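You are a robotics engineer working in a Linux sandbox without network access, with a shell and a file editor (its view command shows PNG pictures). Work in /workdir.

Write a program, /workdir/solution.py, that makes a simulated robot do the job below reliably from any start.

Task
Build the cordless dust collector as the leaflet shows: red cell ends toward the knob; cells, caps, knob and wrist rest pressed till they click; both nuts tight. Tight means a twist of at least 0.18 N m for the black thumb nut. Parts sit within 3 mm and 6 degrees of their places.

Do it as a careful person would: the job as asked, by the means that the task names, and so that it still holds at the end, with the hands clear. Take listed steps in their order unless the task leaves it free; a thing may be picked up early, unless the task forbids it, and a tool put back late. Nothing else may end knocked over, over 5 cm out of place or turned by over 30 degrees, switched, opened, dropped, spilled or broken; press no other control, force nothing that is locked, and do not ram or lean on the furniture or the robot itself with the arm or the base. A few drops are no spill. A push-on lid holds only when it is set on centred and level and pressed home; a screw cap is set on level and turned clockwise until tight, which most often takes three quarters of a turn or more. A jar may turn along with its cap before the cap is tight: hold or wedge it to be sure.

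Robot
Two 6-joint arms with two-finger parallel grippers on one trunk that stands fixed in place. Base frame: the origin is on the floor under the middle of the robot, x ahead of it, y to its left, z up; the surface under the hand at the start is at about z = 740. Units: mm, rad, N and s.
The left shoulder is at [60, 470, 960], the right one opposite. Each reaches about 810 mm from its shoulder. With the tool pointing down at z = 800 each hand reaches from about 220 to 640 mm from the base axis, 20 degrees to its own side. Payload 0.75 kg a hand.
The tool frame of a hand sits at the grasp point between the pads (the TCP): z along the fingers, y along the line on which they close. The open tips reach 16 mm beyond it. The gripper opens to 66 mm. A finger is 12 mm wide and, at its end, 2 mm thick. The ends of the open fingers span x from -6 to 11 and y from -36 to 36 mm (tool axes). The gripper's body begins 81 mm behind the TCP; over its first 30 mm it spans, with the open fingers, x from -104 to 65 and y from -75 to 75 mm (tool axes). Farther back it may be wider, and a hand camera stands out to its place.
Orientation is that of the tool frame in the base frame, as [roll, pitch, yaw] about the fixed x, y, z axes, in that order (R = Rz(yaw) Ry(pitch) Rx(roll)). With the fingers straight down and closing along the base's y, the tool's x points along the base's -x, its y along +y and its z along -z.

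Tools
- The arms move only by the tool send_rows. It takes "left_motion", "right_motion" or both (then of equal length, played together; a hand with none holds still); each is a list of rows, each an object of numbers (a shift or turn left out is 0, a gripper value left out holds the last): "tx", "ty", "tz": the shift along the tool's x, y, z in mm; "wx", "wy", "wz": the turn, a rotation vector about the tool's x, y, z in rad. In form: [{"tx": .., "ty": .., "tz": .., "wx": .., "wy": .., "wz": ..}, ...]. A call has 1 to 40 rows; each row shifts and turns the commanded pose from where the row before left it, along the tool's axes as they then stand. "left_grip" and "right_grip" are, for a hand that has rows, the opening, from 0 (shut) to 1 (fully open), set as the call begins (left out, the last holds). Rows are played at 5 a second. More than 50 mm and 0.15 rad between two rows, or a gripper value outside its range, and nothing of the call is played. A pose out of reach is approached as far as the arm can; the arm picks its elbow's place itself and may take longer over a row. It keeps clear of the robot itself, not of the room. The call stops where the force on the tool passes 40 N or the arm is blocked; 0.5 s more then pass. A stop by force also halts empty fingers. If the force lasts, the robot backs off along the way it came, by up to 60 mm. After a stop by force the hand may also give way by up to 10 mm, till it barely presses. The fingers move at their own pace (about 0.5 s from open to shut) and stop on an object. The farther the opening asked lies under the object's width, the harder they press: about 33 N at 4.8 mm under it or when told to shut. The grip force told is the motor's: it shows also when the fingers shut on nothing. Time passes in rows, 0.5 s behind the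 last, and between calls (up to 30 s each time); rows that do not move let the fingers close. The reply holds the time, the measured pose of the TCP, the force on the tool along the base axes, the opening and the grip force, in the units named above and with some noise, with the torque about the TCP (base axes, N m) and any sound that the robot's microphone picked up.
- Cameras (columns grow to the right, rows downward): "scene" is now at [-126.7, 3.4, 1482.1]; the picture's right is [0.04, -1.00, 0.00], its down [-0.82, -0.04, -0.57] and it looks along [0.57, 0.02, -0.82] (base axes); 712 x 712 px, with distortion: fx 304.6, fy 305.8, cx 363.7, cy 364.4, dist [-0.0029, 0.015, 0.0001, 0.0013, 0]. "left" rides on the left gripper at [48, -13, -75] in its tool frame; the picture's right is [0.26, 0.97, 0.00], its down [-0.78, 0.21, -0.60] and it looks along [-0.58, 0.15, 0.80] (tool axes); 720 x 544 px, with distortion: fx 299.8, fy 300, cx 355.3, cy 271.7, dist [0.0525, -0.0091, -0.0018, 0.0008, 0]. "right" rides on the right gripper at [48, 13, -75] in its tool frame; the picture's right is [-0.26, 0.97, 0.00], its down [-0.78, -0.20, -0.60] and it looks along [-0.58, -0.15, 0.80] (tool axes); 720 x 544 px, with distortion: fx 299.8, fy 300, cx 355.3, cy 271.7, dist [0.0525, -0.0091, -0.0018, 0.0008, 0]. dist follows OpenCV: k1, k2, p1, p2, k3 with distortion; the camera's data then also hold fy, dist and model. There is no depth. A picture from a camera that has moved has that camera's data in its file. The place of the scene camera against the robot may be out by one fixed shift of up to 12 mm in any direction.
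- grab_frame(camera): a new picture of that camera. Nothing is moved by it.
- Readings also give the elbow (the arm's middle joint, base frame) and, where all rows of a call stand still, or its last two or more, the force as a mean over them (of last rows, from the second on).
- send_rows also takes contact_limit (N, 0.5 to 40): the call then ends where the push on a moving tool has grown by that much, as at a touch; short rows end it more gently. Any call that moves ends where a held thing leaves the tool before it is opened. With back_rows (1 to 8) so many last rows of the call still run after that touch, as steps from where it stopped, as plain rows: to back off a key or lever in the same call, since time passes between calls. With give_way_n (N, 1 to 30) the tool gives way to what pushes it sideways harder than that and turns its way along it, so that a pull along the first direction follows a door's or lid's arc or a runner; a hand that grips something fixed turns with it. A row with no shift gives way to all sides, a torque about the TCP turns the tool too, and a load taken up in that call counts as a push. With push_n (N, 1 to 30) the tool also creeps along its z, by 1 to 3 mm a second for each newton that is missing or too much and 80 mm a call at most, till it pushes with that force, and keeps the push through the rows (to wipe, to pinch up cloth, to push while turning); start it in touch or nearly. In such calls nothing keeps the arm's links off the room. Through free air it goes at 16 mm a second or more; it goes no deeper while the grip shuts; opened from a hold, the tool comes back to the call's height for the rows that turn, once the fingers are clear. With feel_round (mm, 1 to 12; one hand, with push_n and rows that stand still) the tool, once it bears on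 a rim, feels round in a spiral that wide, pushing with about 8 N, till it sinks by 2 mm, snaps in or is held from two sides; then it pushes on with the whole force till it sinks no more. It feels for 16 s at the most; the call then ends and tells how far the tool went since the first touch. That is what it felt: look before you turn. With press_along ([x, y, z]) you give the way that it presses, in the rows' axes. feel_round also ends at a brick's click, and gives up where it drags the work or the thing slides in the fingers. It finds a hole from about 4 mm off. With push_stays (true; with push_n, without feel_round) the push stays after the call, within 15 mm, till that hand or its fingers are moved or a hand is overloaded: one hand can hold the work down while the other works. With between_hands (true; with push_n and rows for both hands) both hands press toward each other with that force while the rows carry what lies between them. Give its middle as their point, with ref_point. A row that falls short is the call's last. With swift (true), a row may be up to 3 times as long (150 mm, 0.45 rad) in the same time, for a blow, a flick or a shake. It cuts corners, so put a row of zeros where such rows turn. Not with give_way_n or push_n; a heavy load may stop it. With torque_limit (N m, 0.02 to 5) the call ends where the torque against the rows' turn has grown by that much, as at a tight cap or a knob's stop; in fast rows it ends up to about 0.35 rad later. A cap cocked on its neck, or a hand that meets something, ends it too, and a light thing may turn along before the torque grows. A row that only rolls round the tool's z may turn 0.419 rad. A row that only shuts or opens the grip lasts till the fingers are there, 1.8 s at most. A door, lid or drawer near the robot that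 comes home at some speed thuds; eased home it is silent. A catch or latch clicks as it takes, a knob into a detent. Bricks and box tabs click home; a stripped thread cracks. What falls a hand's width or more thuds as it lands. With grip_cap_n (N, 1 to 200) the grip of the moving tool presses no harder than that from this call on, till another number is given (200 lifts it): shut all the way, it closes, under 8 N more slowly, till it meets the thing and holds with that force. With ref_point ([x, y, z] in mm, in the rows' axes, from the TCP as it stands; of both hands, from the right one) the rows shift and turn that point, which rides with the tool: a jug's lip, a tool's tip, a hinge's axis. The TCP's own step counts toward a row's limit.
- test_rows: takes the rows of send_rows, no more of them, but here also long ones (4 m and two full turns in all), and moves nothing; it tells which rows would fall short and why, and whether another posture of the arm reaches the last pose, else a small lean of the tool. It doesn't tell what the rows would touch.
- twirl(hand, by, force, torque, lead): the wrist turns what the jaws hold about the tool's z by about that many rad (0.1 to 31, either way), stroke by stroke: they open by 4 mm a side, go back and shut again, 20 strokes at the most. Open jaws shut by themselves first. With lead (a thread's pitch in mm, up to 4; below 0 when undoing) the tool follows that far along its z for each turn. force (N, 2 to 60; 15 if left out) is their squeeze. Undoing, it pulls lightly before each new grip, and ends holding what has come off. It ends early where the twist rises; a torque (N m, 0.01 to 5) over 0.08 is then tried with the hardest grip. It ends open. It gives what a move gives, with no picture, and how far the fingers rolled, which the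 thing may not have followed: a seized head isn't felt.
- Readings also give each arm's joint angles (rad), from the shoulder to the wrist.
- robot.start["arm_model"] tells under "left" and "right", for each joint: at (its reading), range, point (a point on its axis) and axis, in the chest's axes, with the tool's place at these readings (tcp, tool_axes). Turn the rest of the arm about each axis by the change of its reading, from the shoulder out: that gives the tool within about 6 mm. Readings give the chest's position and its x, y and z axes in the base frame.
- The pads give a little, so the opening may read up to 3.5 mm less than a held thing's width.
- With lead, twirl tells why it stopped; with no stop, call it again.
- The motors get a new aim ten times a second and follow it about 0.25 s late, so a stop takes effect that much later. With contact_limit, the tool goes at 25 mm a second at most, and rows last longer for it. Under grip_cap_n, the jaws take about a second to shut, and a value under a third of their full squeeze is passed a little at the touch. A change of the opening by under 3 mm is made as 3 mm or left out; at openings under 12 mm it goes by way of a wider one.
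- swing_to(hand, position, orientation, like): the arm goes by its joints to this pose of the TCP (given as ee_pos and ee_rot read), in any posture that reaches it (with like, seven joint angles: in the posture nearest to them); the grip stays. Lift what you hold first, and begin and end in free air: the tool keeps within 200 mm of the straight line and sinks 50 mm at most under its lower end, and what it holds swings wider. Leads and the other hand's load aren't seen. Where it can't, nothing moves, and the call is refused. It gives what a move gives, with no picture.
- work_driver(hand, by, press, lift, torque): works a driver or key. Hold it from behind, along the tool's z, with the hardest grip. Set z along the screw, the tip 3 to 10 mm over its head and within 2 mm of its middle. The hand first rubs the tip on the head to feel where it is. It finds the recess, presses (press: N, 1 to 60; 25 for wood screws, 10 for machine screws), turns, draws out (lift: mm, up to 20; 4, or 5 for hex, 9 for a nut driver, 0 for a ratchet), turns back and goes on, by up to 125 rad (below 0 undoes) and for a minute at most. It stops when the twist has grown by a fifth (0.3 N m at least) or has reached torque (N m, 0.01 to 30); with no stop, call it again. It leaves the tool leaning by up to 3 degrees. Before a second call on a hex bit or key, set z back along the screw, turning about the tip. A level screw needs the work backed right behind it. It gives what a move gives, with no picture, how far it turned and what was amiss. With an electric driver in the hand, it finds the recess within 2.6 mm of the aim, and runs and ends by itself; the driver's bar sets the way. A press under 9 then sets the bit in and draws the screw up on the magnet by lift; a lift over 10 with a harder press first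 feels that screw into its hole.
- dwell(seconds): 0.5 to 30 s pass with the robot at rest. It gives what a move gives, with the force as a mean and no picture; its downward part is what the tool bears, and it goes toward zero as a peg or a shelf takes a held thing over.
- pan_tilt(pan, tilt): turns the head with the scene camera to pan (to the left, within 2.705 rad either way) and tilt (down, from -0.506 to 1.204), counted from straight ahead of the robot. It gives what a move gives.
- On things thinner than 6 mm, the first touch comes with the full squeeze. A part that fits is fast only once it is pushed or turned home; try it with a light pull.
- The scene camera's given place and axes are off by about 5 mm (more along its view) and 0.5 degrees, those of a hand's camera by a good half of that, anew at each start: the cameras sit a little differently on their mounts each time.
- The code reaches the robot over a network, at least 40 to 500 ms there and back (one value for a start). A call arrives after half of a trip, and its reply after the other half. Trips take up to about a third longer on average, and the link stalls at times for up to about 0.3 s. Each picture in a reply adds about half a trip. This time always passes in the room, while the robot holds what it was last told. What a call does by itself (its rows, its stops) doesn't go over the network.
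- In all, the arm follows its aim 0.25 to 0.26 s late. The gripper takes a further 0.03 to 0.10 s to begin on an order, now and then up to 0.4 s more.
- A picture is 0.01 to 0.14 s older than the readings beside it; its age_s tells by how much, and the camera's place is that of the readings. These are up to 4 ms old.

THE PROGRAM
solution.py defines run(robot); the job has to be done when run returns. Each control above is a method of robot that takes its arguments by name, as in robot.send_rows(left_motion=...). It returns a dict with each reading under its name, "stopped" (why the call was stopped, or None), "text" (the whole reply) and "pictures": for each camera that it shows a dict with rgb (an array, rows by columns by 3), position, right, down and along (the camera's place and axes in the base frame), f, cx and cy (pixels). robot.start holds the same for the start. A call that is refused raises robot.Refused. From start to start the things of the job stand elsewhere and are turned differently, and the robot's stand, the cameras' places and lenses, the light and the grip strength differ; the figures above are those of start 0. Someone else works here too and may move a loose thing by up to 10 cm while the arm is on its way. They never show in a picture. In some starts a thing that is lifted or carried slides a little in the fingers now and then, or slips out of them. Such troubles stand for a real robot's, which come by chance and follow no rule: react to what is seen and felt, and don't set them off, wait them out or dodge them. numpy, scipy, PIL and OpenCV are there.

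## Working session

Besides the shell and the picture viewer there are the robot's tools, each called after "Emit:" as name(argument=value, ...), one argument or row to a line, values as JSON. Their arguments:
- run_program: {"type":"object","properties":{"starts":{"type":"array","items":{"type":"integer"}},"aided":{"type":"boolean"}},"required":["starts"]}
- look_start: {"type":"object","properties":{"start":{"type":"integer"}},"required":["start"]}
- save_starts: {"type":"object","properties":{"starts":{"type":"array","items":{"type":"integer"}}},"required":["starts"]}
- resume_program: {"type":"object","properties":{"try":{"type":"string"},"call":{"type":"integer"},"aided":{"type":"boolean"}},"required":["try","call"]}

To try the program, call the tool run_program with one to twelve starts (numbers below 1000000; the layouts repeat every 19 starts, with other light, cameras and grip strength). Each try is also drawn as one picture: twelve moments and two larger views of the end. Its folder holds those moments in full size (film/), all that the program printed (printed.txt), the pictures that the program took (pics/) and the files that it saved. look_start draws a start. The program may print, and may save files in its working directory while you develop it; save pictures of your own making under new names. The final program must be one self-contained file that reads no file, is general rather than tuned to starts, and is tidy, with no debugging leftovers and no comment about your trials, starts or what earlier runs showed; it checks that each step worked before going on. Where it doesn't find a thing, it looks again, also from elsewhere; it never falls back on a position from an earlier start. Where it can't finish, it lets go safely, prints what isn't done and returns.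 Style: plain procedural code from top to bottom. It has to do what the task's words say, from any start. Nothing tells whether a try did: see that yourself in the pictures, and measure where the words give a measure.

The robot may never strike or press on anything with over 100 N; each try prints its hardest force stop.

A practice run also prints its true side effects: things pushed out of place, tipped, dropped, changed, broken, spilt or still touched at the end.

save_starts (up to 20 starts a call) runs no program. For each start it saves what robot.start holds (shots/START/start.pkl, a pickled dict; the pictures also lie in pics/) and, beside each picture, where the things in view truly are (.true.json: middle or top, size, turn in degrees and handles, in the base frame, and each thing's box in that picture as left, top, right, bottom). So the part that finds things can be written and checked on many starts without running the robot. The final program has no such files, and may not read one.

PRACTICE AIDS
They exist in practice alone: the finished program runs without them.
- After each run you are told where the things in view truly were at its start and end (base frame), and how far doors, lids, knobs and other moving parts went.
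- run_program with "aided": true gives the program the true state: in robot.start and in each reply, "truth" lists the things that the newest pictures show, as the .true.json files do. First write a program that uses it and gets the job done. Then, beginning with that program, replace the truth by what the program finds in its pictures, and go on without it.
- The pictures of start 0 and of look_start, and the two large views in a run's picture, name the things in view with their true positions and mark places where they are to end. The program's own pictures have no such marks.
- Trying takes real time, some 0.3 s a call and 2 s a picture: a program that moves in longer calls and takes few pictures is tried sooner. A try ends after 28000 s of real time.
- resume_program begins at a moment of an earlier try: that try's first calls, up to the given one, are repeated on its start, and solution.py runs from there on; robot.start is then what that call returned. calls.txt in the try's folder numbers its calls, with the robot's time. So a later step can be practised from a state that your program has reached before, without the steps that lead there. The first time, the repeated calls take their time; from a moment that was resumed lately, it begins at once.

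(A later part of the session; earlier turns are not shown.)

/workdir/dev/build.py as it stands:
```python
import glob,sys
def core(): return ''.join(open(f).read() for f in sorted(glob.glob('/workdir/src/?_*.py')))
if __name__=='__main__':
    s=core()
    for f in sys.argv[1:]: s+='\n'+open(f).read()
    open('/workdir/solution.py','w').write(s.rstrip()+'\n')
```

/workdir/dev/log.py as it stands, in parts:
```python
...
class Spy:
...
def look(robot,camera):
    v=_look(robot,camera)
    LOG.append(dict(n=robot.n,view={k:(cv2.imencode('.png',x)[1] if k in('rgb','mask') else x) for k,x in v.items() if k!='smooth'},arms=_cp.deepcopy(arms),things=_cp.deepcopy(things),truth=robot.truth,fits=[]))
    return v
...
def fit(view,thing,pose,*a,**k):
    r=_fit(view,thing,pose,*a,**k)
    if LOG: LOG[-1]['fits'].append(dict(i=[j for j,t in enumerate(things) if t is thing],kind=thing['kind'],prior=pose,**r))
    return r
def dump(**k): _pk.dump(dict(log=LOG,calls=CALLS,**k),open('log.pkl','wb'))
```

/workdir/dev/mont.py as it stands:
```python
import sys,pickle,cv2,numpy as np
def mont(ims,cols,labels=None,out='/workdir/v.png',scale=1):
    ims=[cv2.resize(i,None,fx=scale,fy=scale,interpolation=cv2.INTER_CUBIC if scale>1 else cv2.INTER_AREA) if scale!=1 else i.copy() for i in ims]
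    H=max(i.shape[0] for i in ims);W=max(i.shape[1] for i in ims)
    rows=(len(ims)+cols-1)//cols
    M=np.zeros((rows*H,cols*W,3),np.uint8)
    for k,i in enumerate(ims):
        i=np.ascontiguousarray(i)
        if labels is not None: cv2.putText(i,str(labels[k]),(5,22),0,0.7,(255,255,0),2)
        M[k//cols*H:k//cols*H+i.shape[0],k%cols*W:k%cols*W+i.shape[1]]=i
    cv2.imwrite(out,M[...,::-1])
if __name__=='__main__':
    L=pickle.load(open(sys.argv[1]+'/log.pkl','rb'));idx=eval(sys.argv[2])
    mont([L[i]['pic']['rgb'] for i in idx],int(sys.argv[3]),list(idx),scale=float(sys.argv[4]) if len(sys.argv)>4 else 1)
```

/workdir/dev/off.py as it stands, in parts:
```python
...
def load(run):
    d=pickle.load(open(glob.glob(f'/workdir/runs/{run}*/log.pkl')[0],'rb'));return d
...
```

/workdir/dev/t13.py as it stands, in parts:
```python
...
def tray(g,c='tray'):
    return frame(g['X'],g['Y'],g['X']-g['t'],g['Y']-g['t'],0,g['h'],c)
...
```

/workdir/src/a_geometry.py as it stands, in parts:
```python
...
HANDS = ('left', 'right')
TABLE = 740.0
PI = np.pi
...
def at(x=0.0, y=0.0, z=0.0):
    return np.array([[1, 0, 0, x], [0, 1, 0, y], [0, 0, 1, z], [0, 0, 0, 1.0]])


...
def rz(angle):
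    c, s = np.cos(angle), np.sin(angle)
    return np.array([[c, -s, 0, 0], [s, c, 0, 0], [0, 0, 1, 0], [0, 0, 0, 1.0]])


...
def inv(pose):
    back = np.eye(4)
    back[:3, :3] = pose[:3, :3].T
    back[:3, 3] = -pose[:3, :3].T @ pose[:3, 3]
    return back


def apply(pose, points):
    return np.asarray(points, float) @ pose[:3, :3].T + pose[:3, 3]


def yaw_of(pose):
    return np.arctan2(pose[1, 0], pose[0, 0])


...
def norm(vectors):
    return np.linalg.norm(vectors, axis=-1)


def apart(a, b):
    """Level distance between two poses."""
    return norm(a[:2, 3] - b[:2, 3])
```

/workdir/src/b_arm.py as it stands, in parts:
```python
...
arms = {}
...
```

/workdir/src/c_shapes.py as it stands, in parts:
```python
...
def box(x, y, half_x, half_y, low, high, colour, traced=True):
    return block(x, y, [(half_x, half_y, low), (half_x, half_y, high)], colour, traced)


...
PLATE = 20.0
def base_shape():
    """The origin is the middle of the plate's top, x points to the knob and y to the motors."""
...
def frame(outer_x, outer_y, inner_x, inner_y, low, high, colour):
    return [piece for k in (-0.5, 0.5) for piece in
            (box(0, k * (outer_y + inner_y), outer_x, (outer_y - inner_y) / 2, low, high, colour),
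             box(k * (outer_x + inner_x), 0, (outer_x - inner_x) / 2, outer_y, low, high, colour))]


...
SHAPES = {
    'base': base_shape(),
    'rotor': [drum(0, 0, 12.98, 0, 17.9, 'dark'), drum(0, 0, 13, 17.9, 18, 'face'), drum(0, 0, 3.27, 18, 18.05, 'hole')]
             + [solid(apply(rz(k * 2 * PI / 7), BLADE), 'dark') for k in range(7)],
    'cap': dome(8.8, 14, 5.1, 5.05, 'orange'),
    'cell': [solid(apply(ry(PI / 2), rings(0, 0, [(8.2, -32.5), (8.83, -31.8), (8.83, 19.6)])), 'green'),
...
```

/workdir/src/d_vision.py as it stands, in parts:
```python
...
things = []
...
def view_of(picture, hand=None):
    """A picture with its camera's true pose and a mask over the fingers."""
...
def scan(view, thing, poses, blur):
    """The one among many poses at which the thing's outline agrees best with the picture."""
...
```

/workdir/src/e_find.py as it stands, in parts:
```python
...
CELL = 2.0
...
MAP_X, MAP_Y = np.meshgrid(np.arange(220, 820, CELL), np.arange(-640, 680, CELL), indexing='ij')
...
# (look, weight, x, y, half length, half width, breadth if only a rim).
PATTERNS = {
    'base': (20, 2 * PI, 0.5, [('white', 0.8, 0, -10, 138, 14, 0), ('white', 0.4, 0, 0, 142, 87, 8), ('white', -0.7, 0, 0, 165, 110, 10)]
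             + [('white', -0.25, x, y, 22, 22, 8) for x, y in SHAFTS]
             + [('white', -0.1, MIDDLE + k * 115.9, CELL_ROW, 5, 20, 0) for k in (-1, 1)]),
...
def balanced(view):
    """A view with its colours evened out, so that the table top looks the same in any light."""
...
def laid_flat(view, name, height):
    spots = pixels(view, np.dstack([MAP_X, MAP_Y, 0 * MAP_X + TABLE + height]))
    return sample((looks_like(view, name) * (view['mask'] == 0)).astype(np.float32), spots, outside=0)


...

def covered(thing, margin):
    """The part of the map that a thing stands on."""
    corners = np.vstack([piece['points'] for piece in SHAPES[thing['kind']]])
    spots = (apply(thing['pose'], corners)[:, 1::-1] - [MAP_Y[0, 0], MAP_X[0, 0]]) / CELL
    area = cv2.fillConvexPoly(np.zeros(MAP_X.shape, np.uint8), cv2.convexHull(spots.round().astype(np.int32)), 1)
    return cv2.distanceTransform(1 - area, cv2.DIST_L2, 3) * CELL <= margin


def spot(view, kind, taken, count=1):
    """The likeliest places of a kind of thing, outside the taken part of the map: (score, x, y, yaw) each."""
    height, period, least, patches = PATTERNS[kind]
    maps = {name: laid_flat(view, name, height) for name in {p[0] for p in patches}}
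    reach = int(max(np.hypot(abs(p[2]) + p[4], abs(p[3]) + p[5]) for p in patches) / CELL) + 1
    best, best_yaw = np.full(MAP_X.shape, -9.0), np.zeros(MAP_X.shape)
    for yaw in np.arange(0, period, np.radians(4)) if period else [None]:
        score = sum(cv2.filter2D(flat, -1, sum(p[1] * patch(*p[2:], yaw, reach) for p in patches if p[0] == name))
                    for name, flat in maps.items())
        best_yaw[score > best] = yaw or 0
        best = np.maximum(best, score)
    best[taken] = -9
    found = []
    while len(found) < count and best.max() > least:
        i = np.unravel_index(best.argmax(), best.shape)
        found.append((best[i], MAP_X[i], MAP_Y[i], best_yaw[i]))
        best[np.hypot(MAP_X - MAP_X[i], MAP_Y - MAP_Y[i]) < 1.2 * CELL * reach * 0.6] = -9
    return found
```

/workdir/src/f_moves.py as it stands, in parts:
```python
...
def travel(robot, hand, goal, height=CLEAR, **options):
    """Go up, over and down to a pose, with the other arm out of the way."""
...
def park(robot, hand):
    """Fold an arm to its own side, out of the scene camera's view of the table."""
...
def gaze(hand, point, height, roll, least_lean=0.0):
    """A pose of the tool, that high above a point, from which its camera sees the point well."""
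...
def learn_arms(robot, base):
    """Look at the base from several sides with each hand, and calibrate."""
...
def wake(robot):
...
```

View /workdir/v.png

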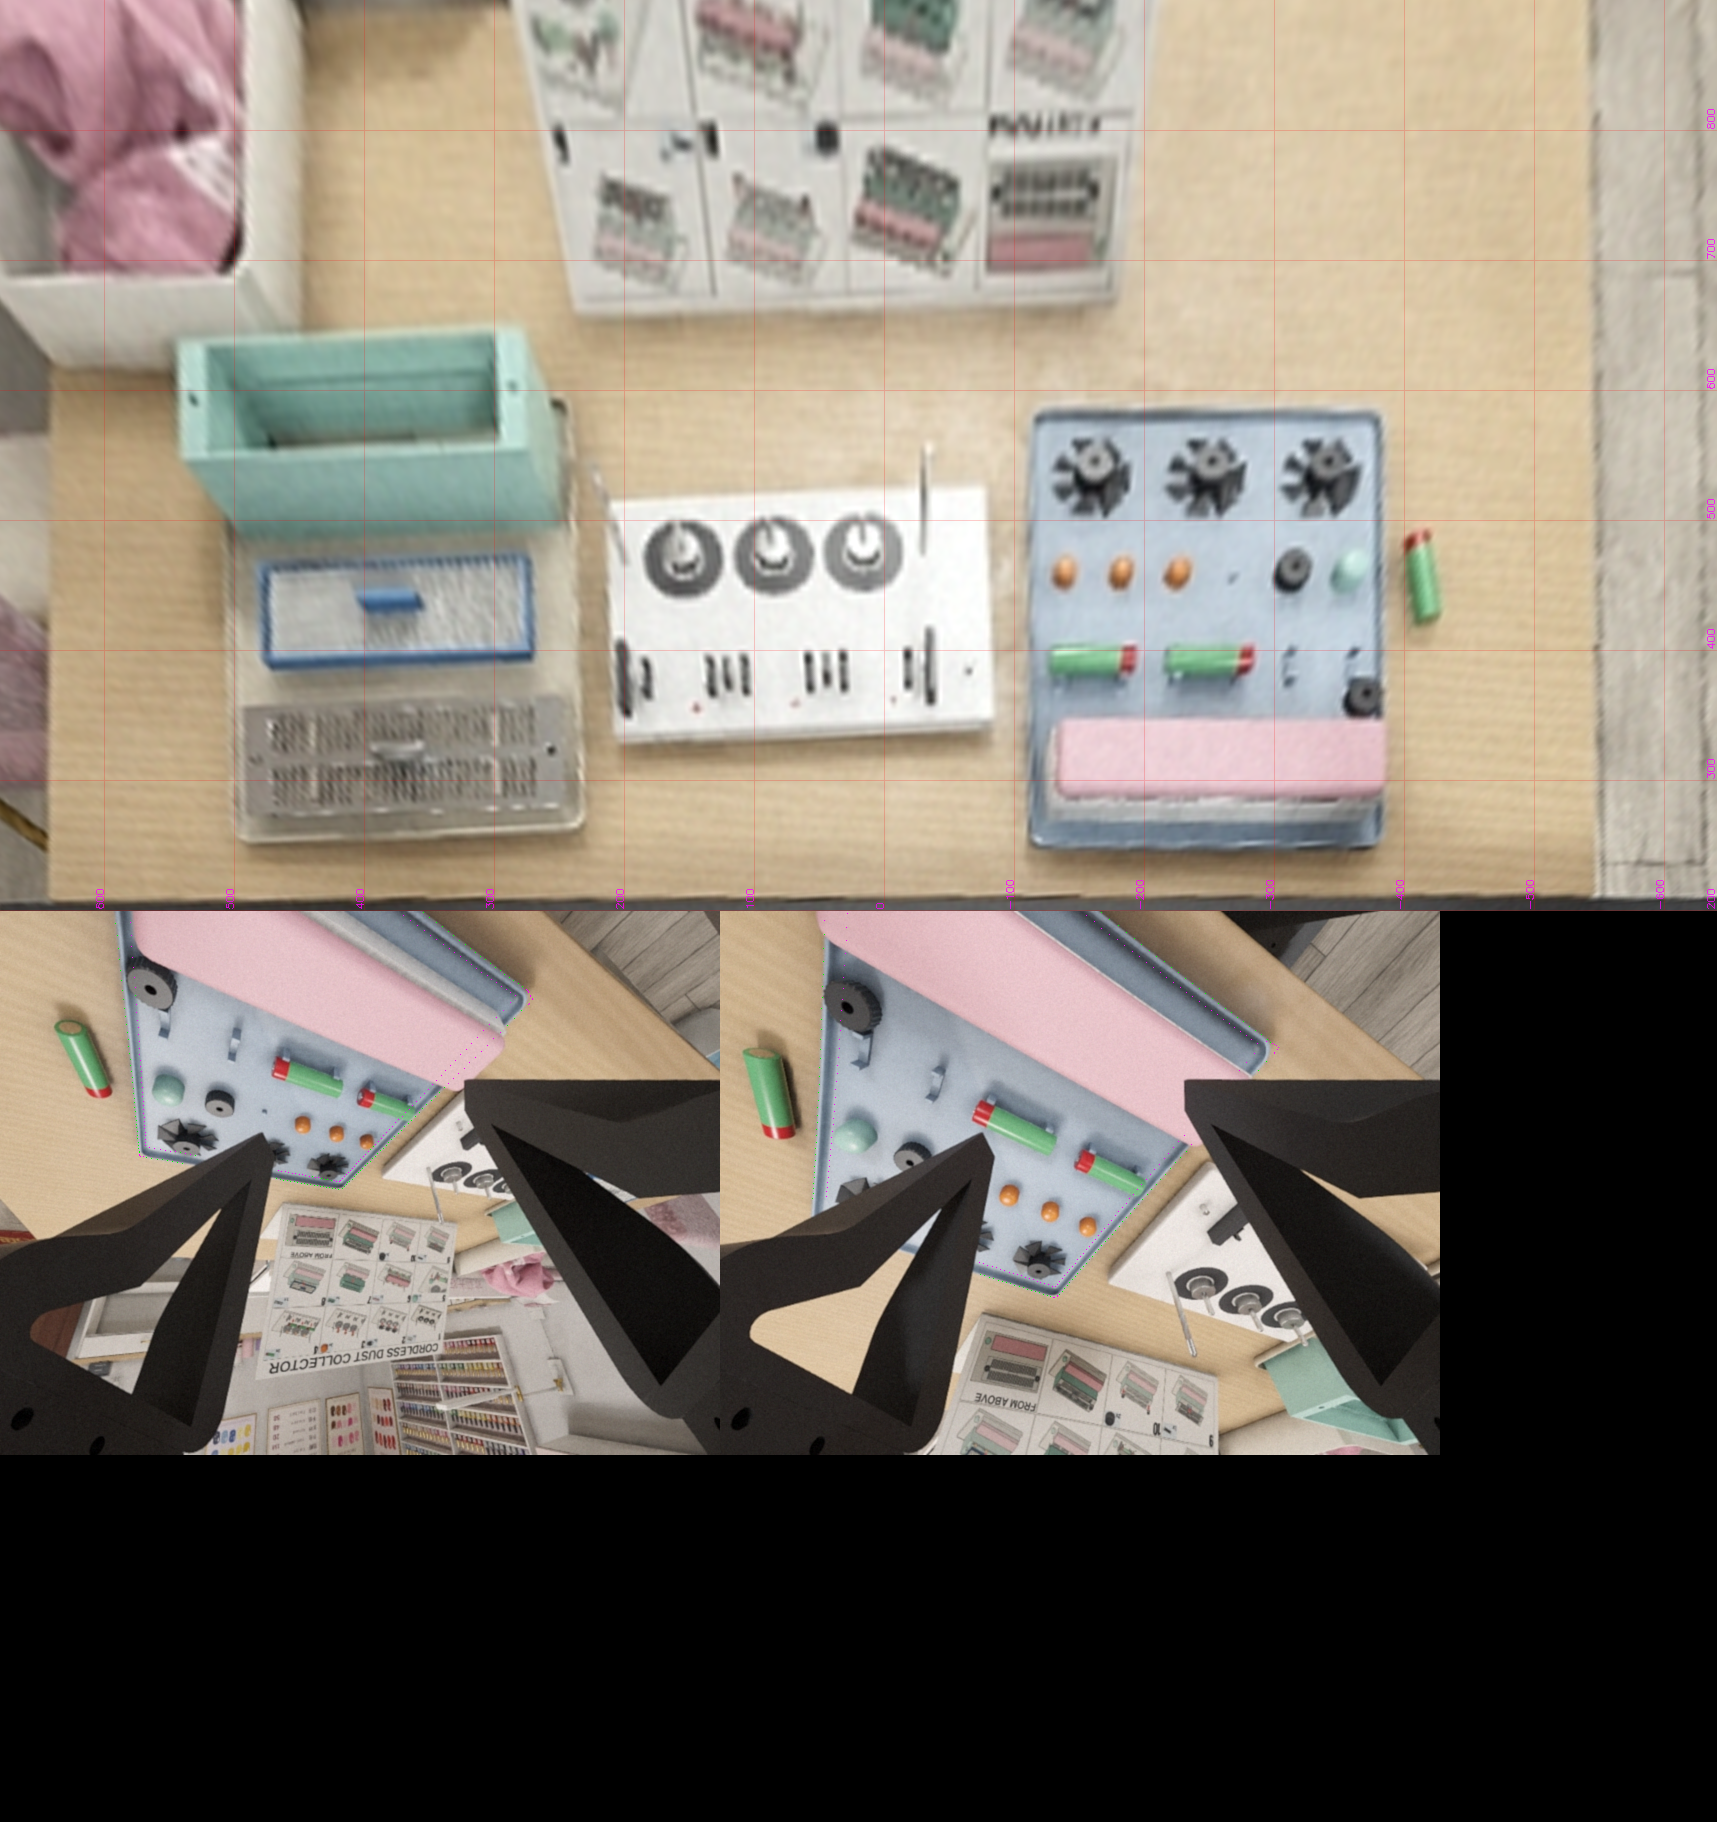

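```bash
cd /workdir && python3 - <<'E'
s=open('src/c_shapes.py').read()
s=s.replace("""    'base': base_shape(),
""","""    'base': base_shape(),
    'tray': frame(166.8, 134, 162.8, 130, 0, 12.3, 'face') + [box(0, 0, 165, 132, 0, 4, 'face', False)],
""")
open('src/c_shapes.py','w').write(s)
s=open('src/e_find.py').read()
s=s.replace("""PATTERNS = {
""","""PATTERNS = {
    'tray': (10, PI, 0.4, [('wood', -1, 0, 0, 165, 132, 8), ('wood', 1, 0, 0, 177, 144, 8)]),
""")
s=s.replace("""        best[np.hypot(MAP_X - MAP_X[i], MAP_Y - MAP_Y[i]) < 1.2 * CELL * reach * 0.6] = -9
""","""        best[covered(dict(kind=kind, pose=at(MAP_X[i], MAP_Y[i]) @ rz(best_yaw[i])), 8)] = -9
""")
s=s.replace("""def covered(thing, margin):
    \"\"\"The part of the map that a thing stands on.\"\"\"
    corners = np.vstack([piece['points'] for piece in SHAPES[thing['kind']]])
    spots = (apply(thing['pose'], corners)[:, 1::-1] - [MAP_Y[0, 0], MAP_X[0, 0]]) / CELL
    area = cv2.fillConvexPoly(np.zeros(MAP_X.shape, np.uint8), cv2.convexHull(spots.round().astype(np.int32)), 1)
    return cv2.distanceTransform(1 - area, cv2.DIST_L2, 3) * CELL <= margin
""","""def cells_of(points):
    \"\"\"Row and column in the map under each point.\"\"\"
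    spots = np.round((np.asarray(points)[..., :2] - [MAP_X[0, 0], MAP_Y[0, 0]]) / CELL).astype(np.int32)
    return spots[..., 0].clip(0, MAP_X.shape[0] - 1), spots[..., 1].clip(0, MAP_X.shape[1] - 1)


def paint(chart, points, value):
    return cv2.fillConvexPoly(chart, cv2.convexHull(np.stack(cells_of(points)[::-1], -1)), float(value))


def distance_from(area):
    return cv2.distanceTransform((~area).astype(np.uint8), cv2.DIST_L2, 5) * CELL


def corners_of(thing):
    return apply(thing['pose'], np.vstack([piece['points'] for piece in SHAPES[thing['kind']]]))


def covered(thing, margin, eye=None):
    \"\"\"The part of the map that a thing stands on, and that it hides from an eye.\"\"\"
    corners = corners_of(thing)
    if eye is not None:
        corners = np.vstack([corners, eye + (corners - eye) * (TABLE - eye[2]) / (corners[:, 2:] - eye[2])])
    return distance_from(paint(np.zeros(MAP_X.shape, np.uint8), corners, 1) > 0) <= margin
""")
open('src/e_find.py','w').write(s)
E
cat > src/g_scene.py <<'E'
# ---------------------------------------------------------------- keeping track of the scene

COUNTS = {'tray': 2, 'base': 1, 'housing': 1, 'rest': 1, 'filter': 1, 'grille': 1, 'rotor': 3, 'cell': 3, 'cap': 3, 'knob': 1, 'nut': 2}
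ROUND = ('rotor', 'cap', 'knob', 'nut')

# Height of a thing's origin when it lies on the bare table, and when it lies in a tray.
LYING = {'tray': (0, 0), 'base': (PLATE, PLATE), 'cell': (8.8, 16), 'filter': (0, 12), 'grille': (0, 12)}

room = {}


def every(kind):
    return [thing for thing in things if thing['kind'] == kind]


def lying(kind, x, y, yaw):
    in_tray = any(np.all(abs(apply(inv(tray['pose']), [x, y, 0])[:2]) < [165, 132]) for tray in every('tray'))
    return at(x, y, TABLE + LYING.get(kind, (0, 4))[in_tray]) @ rz(yaw)


def scene_view(robot):
    for hand in HANDS:
        if not arms[hand]['parked']:
            park(robot, hand)
    view = look(robot, 'scene')
    return balanced(dict(view, camera=room['shift'] @ view['camera']))


def find_all(view, kinds):
    """Look for the loose things of some kinds; one that is still where it was keeps its more exact pose."""
    taken = np.zeros(MAP_X.shape, bool)
    for kind in COUNTS:
        if kind in kinds:
            old = [thing for thing in every(kind) if 'seat' not in thing]
            things[:] = [thing for thing in things if thing['kind'] != kind or 'seat' in thing]
            barred = taken | (room['strange'] if kind in ROUND + ('cell', 'grille') else False)
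            for _, x, y, yaw in spot(view, kind, barred, COUNTS[kind] - len(every(kind))):
                pose = lying(kind, x, y, yaw)
                same = [thing for thing in old if thing.get('seen') and apart(thing['pose'], pose) < 12]
                things.append(same[0] if same else dict(kind=kind, pose=pose))
        for thing in every(kind) if kind != 'tray' else []:
            taken |= covered(thing, 3, view['camera'][:3, 3])
        if kind == 'filter':
            chart_table(view)


def chart_table(view):
    """Note where the table is bare, and where something else than the job's things stands or the table ends."""
    wood = cv2.medianBlur(laid_flat(view, 'wood', 0), 5) > 0.5
    ours = np.any([covered(thing, 10, view['camera'][:3, 3]) for thing in things], axis=0)
    room['strange'] = distance_from(distance_from(wood | ours) > 45) <= 45
    front = [MAP_X[column.argmax(), 0] for column in wood.T if column.any()]
    room['edge'] = np.percentile(front, 30)
    room['strange'] |= MAP_X < room['edge']


def relief(skip=()):
    """The height of what stands on each cell of the map; strange things are taken to rise steeply from their foot."""
    behind = room['strange'] & (MAP_X > room['edge'] + 200)
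    heights = (TABLE + np.minimum(2.5 * distance_from(~behind), 220)).astype(np.float32)
    pieces = [apply(thing['pose'], piece['points']) for thing in things if not any(thing is t for t in skip)
              for piece in SHAPES[thing['kind']]]
    drawn = np.zeros_like(heights)
    for corners in sorted(pieces, key=lambda corners: corners[:, 2].max()):
        paint(drawn, corners, corners[:, 2].max())
    return np.maximum(heights, drawn)


def put_base(pose):
    every('base')[0]['pose'] = pose
    for thing in things:
        if 'seat' in thing:
            thing['pose'] = pose @ thing['seat']


def upright(pose, z):
    return at(*pose[:2, 3], z) @ rz(yaw_of(pose))


def examine(view, thing, reach):
    """Fit a loose thing that lies within some reach of where it was thought; tells how well it was seen."""
    kind, prior = thing['kind'], thing['pose']
    steps = np.linspace(-reach, reach, 2 * int(reach / 1.5) + 1)
    turns = {'rotor': np.arange(-3, 4) * 0.128, 'cell': np.arange(-3, 4) * reach / 200}.get(
        kind, [0] if kind in ROUND else np.arange(-2, 3) * reach / 600)
    rough = scan(view, thing, [at(x, y) @ prior @ rz(turn) for turn in turns for x in steps for y in steps], 1.5)
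    doubt = [4, 4, 3, 0.001, 0.12, 0.1] if kind == 'cell' else [4, 4, 1.5, 0.005, 0.005, 0.1]
    return fit(view, thing, rough, doubt, (8, 5, 3, 2) if kind in ROUND else (12, 8, 5, 3, 2))
E
cat > dev/t14.py <<'E'
from off import *
import os
tot=0
def check(v,tr,tag):
    things.clear();room.clear();room['strange']=MAP_X<0;t=time.time()
    find_all(v,COUNTS)
    NM={'collector base':'base','fan rotor':'rotor','fan housing':'housing','pleated filter':'filter','collector grille':'grille','rotor cap':'cap','battery cell':'cell','black thumb nut':'nut','wrist rest':'rest'}
    b=[t_ for t_ in tr if t_['name']=='collector base'][0];sh=every('base')[0]['pose'][:2,3]-b['centre'][:2] if every('base') else np.zeros(2);out=[];mx=0
    for t_ in tr:
        k=NM.get(t_['name'])
        if not k: continue
        d=min([norm(x['pose'][:2,3]-sh-t_['centre'][:2]) for x in every(k)]+[999])
        if d>12: out.append(f"{k}{t_['centre'][:2]}:{d:.0f}")
        else: mx=max(mx,d)
    print(tag,f'{time.time()-t:.1f}s',len(things),'shift',sh,'max %.0f'%mx,'edge',room['edge'],out,[(x['pose'][:2,3]-sh).round().tolist() for x in every('knob')+every('tray')])
ims=[]
for s in range(19):
    S=pickle.load(open(f'/workdir/shots/{s}/start.pkl','rb'));tr=json.load(open(f'/workdir/shots/{s}/pics/000_scene.true.json'))['things']
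    check(balanced(view_of(S['pictures']['scene'])),tr,s)
    if s in(0,4,10,11): ims.append(np.dstack([np.clip((relief()-738)*3,0,255).astype(np.uint8)[::-1,::-1]]*3))
mont(ims,2)
E
cd dev && python3 t14.py
```

```text
0 5.3s 18 shift [-11.  -6.] max 9 edge 220.0 ['rotor[539.0, -160.0]:172', 'rotor[538.0, -248.0]:84', 'grille[323.0, 365.0]:17'] [[453.0, -350.0], [423.0, -246.0]]
1 5.3s 19 shift [9. 0.] max 11 edge 234.0 ['housing[588.0, 303.0]:14', 'cell[450.0, -394.0]:16', 'nut[501.0, -421.0]:12'] [[423.0, -476.0], [499.0, -320.0], [483.0, 298.0]]
2 5.1s 18 shift [-5.  8.] max 9 edge 220.0 ['rotor[515.0, -86.0]:266', 'rotor[547.0, -259.0]:91', 'housing[536.0, 365.0]:14', 'grille[316.0, 356.0]:55'] [[419.0, -406.0], [431.0, -254.0]]
3 5.0s 19 shift [  6. -10.] max 10 edge 222.0 ['rotor[607.0, -77.0]:225', 'rotor[644.0, -281.0]:121'] [[434.0, -284.0], [438.0, -266.0], [446.0, 338.0]]
4 4.9s 18 shift [4. 5.] max 10 edge 236.0 ['rotor[616.0, -185.0]:267', 'rotor[696.0, -333.0]:160', 'housing[592.0, 260.0]:12', 'grille[372.0, 260.0]:446'] [[476.0, -429.0], [470.0, -367.0]]
5 5.1s 19 shift [11. -1.] max 10 edge 234.0 ['rotor[695.0, -209.0]:130', 'housing[602.0, 405.0]:15'] [[515.0, -361.0], [505.0, 409.0], [469.0, -219.0]]
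6 5.1s 19 shift [14. -1.] max 11 edge 236.0 ['rotor[694.0, -142.0]:154', 'rotor[597.0, -159.0]:96', 'housing[593.0, 449.0]:13'] [[428.0, -315.0], [472.0, -169.0], [494.0, 453.0]]
7 5.2s 17 shift [ 4. -7.] max 8 edge 234.0 ['housing[603.0, 264.0]:999', 'grille[383.0, 260.0]:88'] [[556.0, -517.0], [506.0, -357.0]]
8 5.6s 17 shift [2. 5.] max 6 edge 222.0 ['rotor[643.0, -118.0]:29', 'rotor[547.0, -159.0]:86', 'rotor[547.0, -247.0]:122', 'housing[538.0, 447.0]:12', 'filter[426.0, 451.0]:999', 'grille[318.0, 455.0]:689', 'nut[472.0, -182.0]:178', 'nut[472.0, -225.0]:169'] [[492.0, -315.0], [430.0, -157.0]]
9 5.5s 19 shift [-2.  1.] max 11 edge 230.0 ['rotor[691.0, -335.0]:13', 'housing[591.0, 286.0]:23', 'grille[372.0, 310.0]:427'] [[508.0, -401.0], [468.0, -299.0], [484.0, -39.0]]
10 5.5s 18 shift [3. 5.] max 8 edge 234.0 ['rotor[746.0, -387.0]:118', 'housing[652.0, 250.0]:22', 'grille[433.0, 265.0]:303'] [[583.0, -475.0], [525.0, -363.0]]
11 5.7s 19 shift [-7.  0.] max 10 edge 294.0 ['rotor[647.0, -171.0]:177', 'rotor[647.0, -259.0]:89', 'housing[646.0, 374.0]:23', 'cell[511.0, -357.0]:12'] [[575.0, -366.0], [533.0, 364.0], [529.0, -268.0]]
12 5.6s 18 shift [-6.  4.] max 9 edge 222.0 ['rotor[700.0, -345.0]:118', 'housing[599.0, 316.0]:73', 'filter[487.0, 313.0]:78', 'grille[379.0, 310.0]:13'] [[516.0, -410.0], [478.0, -310.0]]
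13 5.5s 10 shift [10.  0.] max 9 edge 228.0 ['rotor[648.0, -253.0]:857', 'rotor[562.0, -111.0]:708', 'rotor[547.0, -297.0]:893', 'cap[472.0, -102.0]:999', 'cap[472.0, -145.0]:999', 'cap[472.0, -188.0]:999', 'cell[400.0, -122.0]:999', 'cell[401.0, -210.0]:999', 'cell[401.0, -298.0]:999', 'rest[312.0, -210.0]:999'] [[454.0, 406.0]]
14 5.4s 19 shift [5. 8.] max 10 edge 226.0 ['rotor[648.0, -200.0]:125', 'nut[472.0, -281.0]:29'] [[435.0, -372.0], [427.0, -260.0], [455.0, 354.0]]
15 5.2s 14 shift [ 5. -1.] max 10 edge 222.0 ['rotor[542.0, -266.0]:279', 'rotor[543.0, -354.0]:192', 'rotor[544.0, -442.0]:106', 'housing[535.0, 278.0]:61', 'grille[316.0, 260.0]:520', 'cap[467.0, -247.0]:999', 'cap[467.0, -290.0]:999', 'cap[468.0, -333.0]:999', 'cell[395.0, -268.0]:247', 'cell[396.0, -356.0]:160', 'cell[397.0, -444.0]:72', 'nut[468.0, -377.0]:145', 'nut[468.0, -420.0]:105'] [[505.0, 163.0], [229.0, 679.0], [509.0, -45.0]]
16 5.5s 19 shift [-15.   7.] max 9 edge 220.0 ['rotor[547.0, -221.0]:13', 'rotor[547.0, -309.0]:13', 'rotor[547.0, -397.0]:13', 'housing[535.0, 299.0]:46', 'grille[316.0, 313.0]:491'] [[445.0, -453.0], [431.0, -305.0], [485.0, -29.0]]
17 5.5s 19 shift [-1. -7.] max 10 edge 220.0 ['rotor[642.0, -182.0]:153', 'rotor[547.0, -209.0]:86'] [[465.0, -313.0], [427.0, 385.0], [423.0, -213.0]]
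18 5.6s 18 shift [11. 14.] max 10 edge 252.0 ['rotor[652.0, -143.0]:261', 'rotor[697.0, -294.0]:149', 'housing[596.0, 312.0]:16', 'filter[484.0, 309.0]:999'] [[523.0, -464.0], [473.0, -312.0], [489.0, 308.0]]
```

View /workdir/v.png

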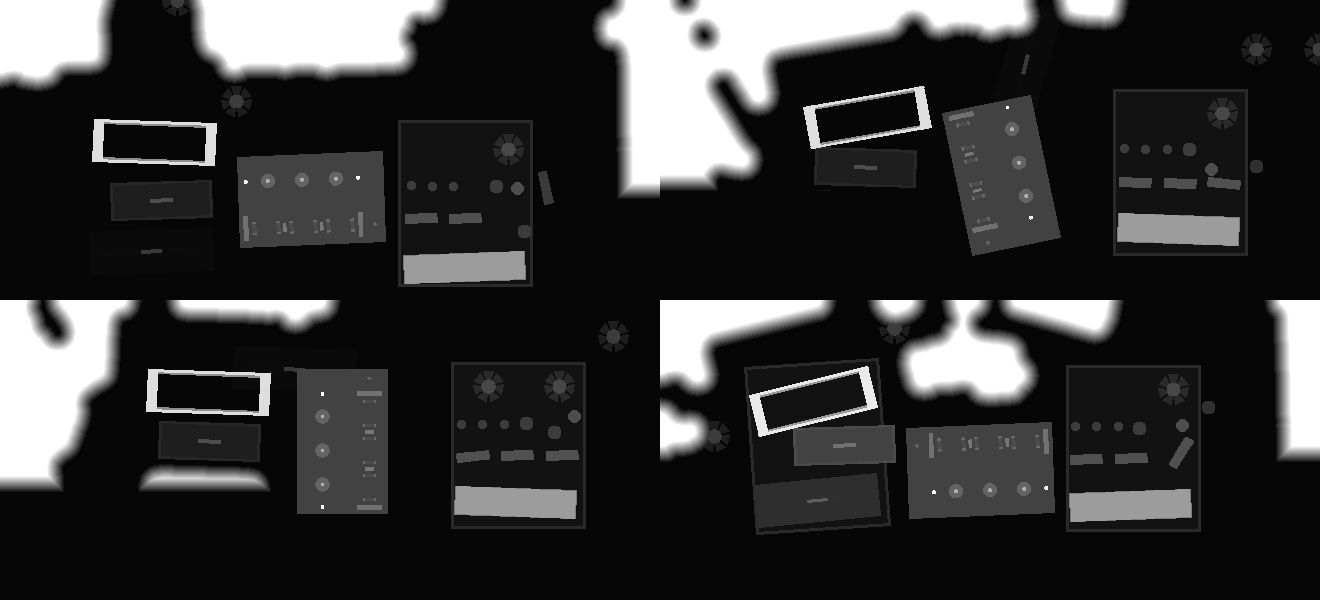

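```bash
cd /workdir && cat > dev/x3.py <<'E'
def run(robot):
    robot=Spy(robot)
    try:
        wake(robot);v=balanced(look(robot,'scene'));sc,x,y,a=spot(v,'base',MAP_X<0)[0]
        base=dict(kind='base',pose=at(x,y,TABLE+PLATE)@rz(a));things.append(base)
        r=learn_arms(robot,base);print(len(r),r.std(0),base['pose'][:2,3])
        y=base['pose'][1,3];x=base['pose'][0,3]
        for h,p,ht in (('left',(x+30,y+310,760),170),('right',(x+130,y-300,750),140),('right',(x,y-330,750),140)):
            g=gaze(h,np.array(p,float),ht,0,0)
            if g is not None: travel(robot,h,g);look(robot,h)
    finally: dump()
E
python3 dev/build.py dev/log.py dev/x3.py
```

```text
(no output)
```

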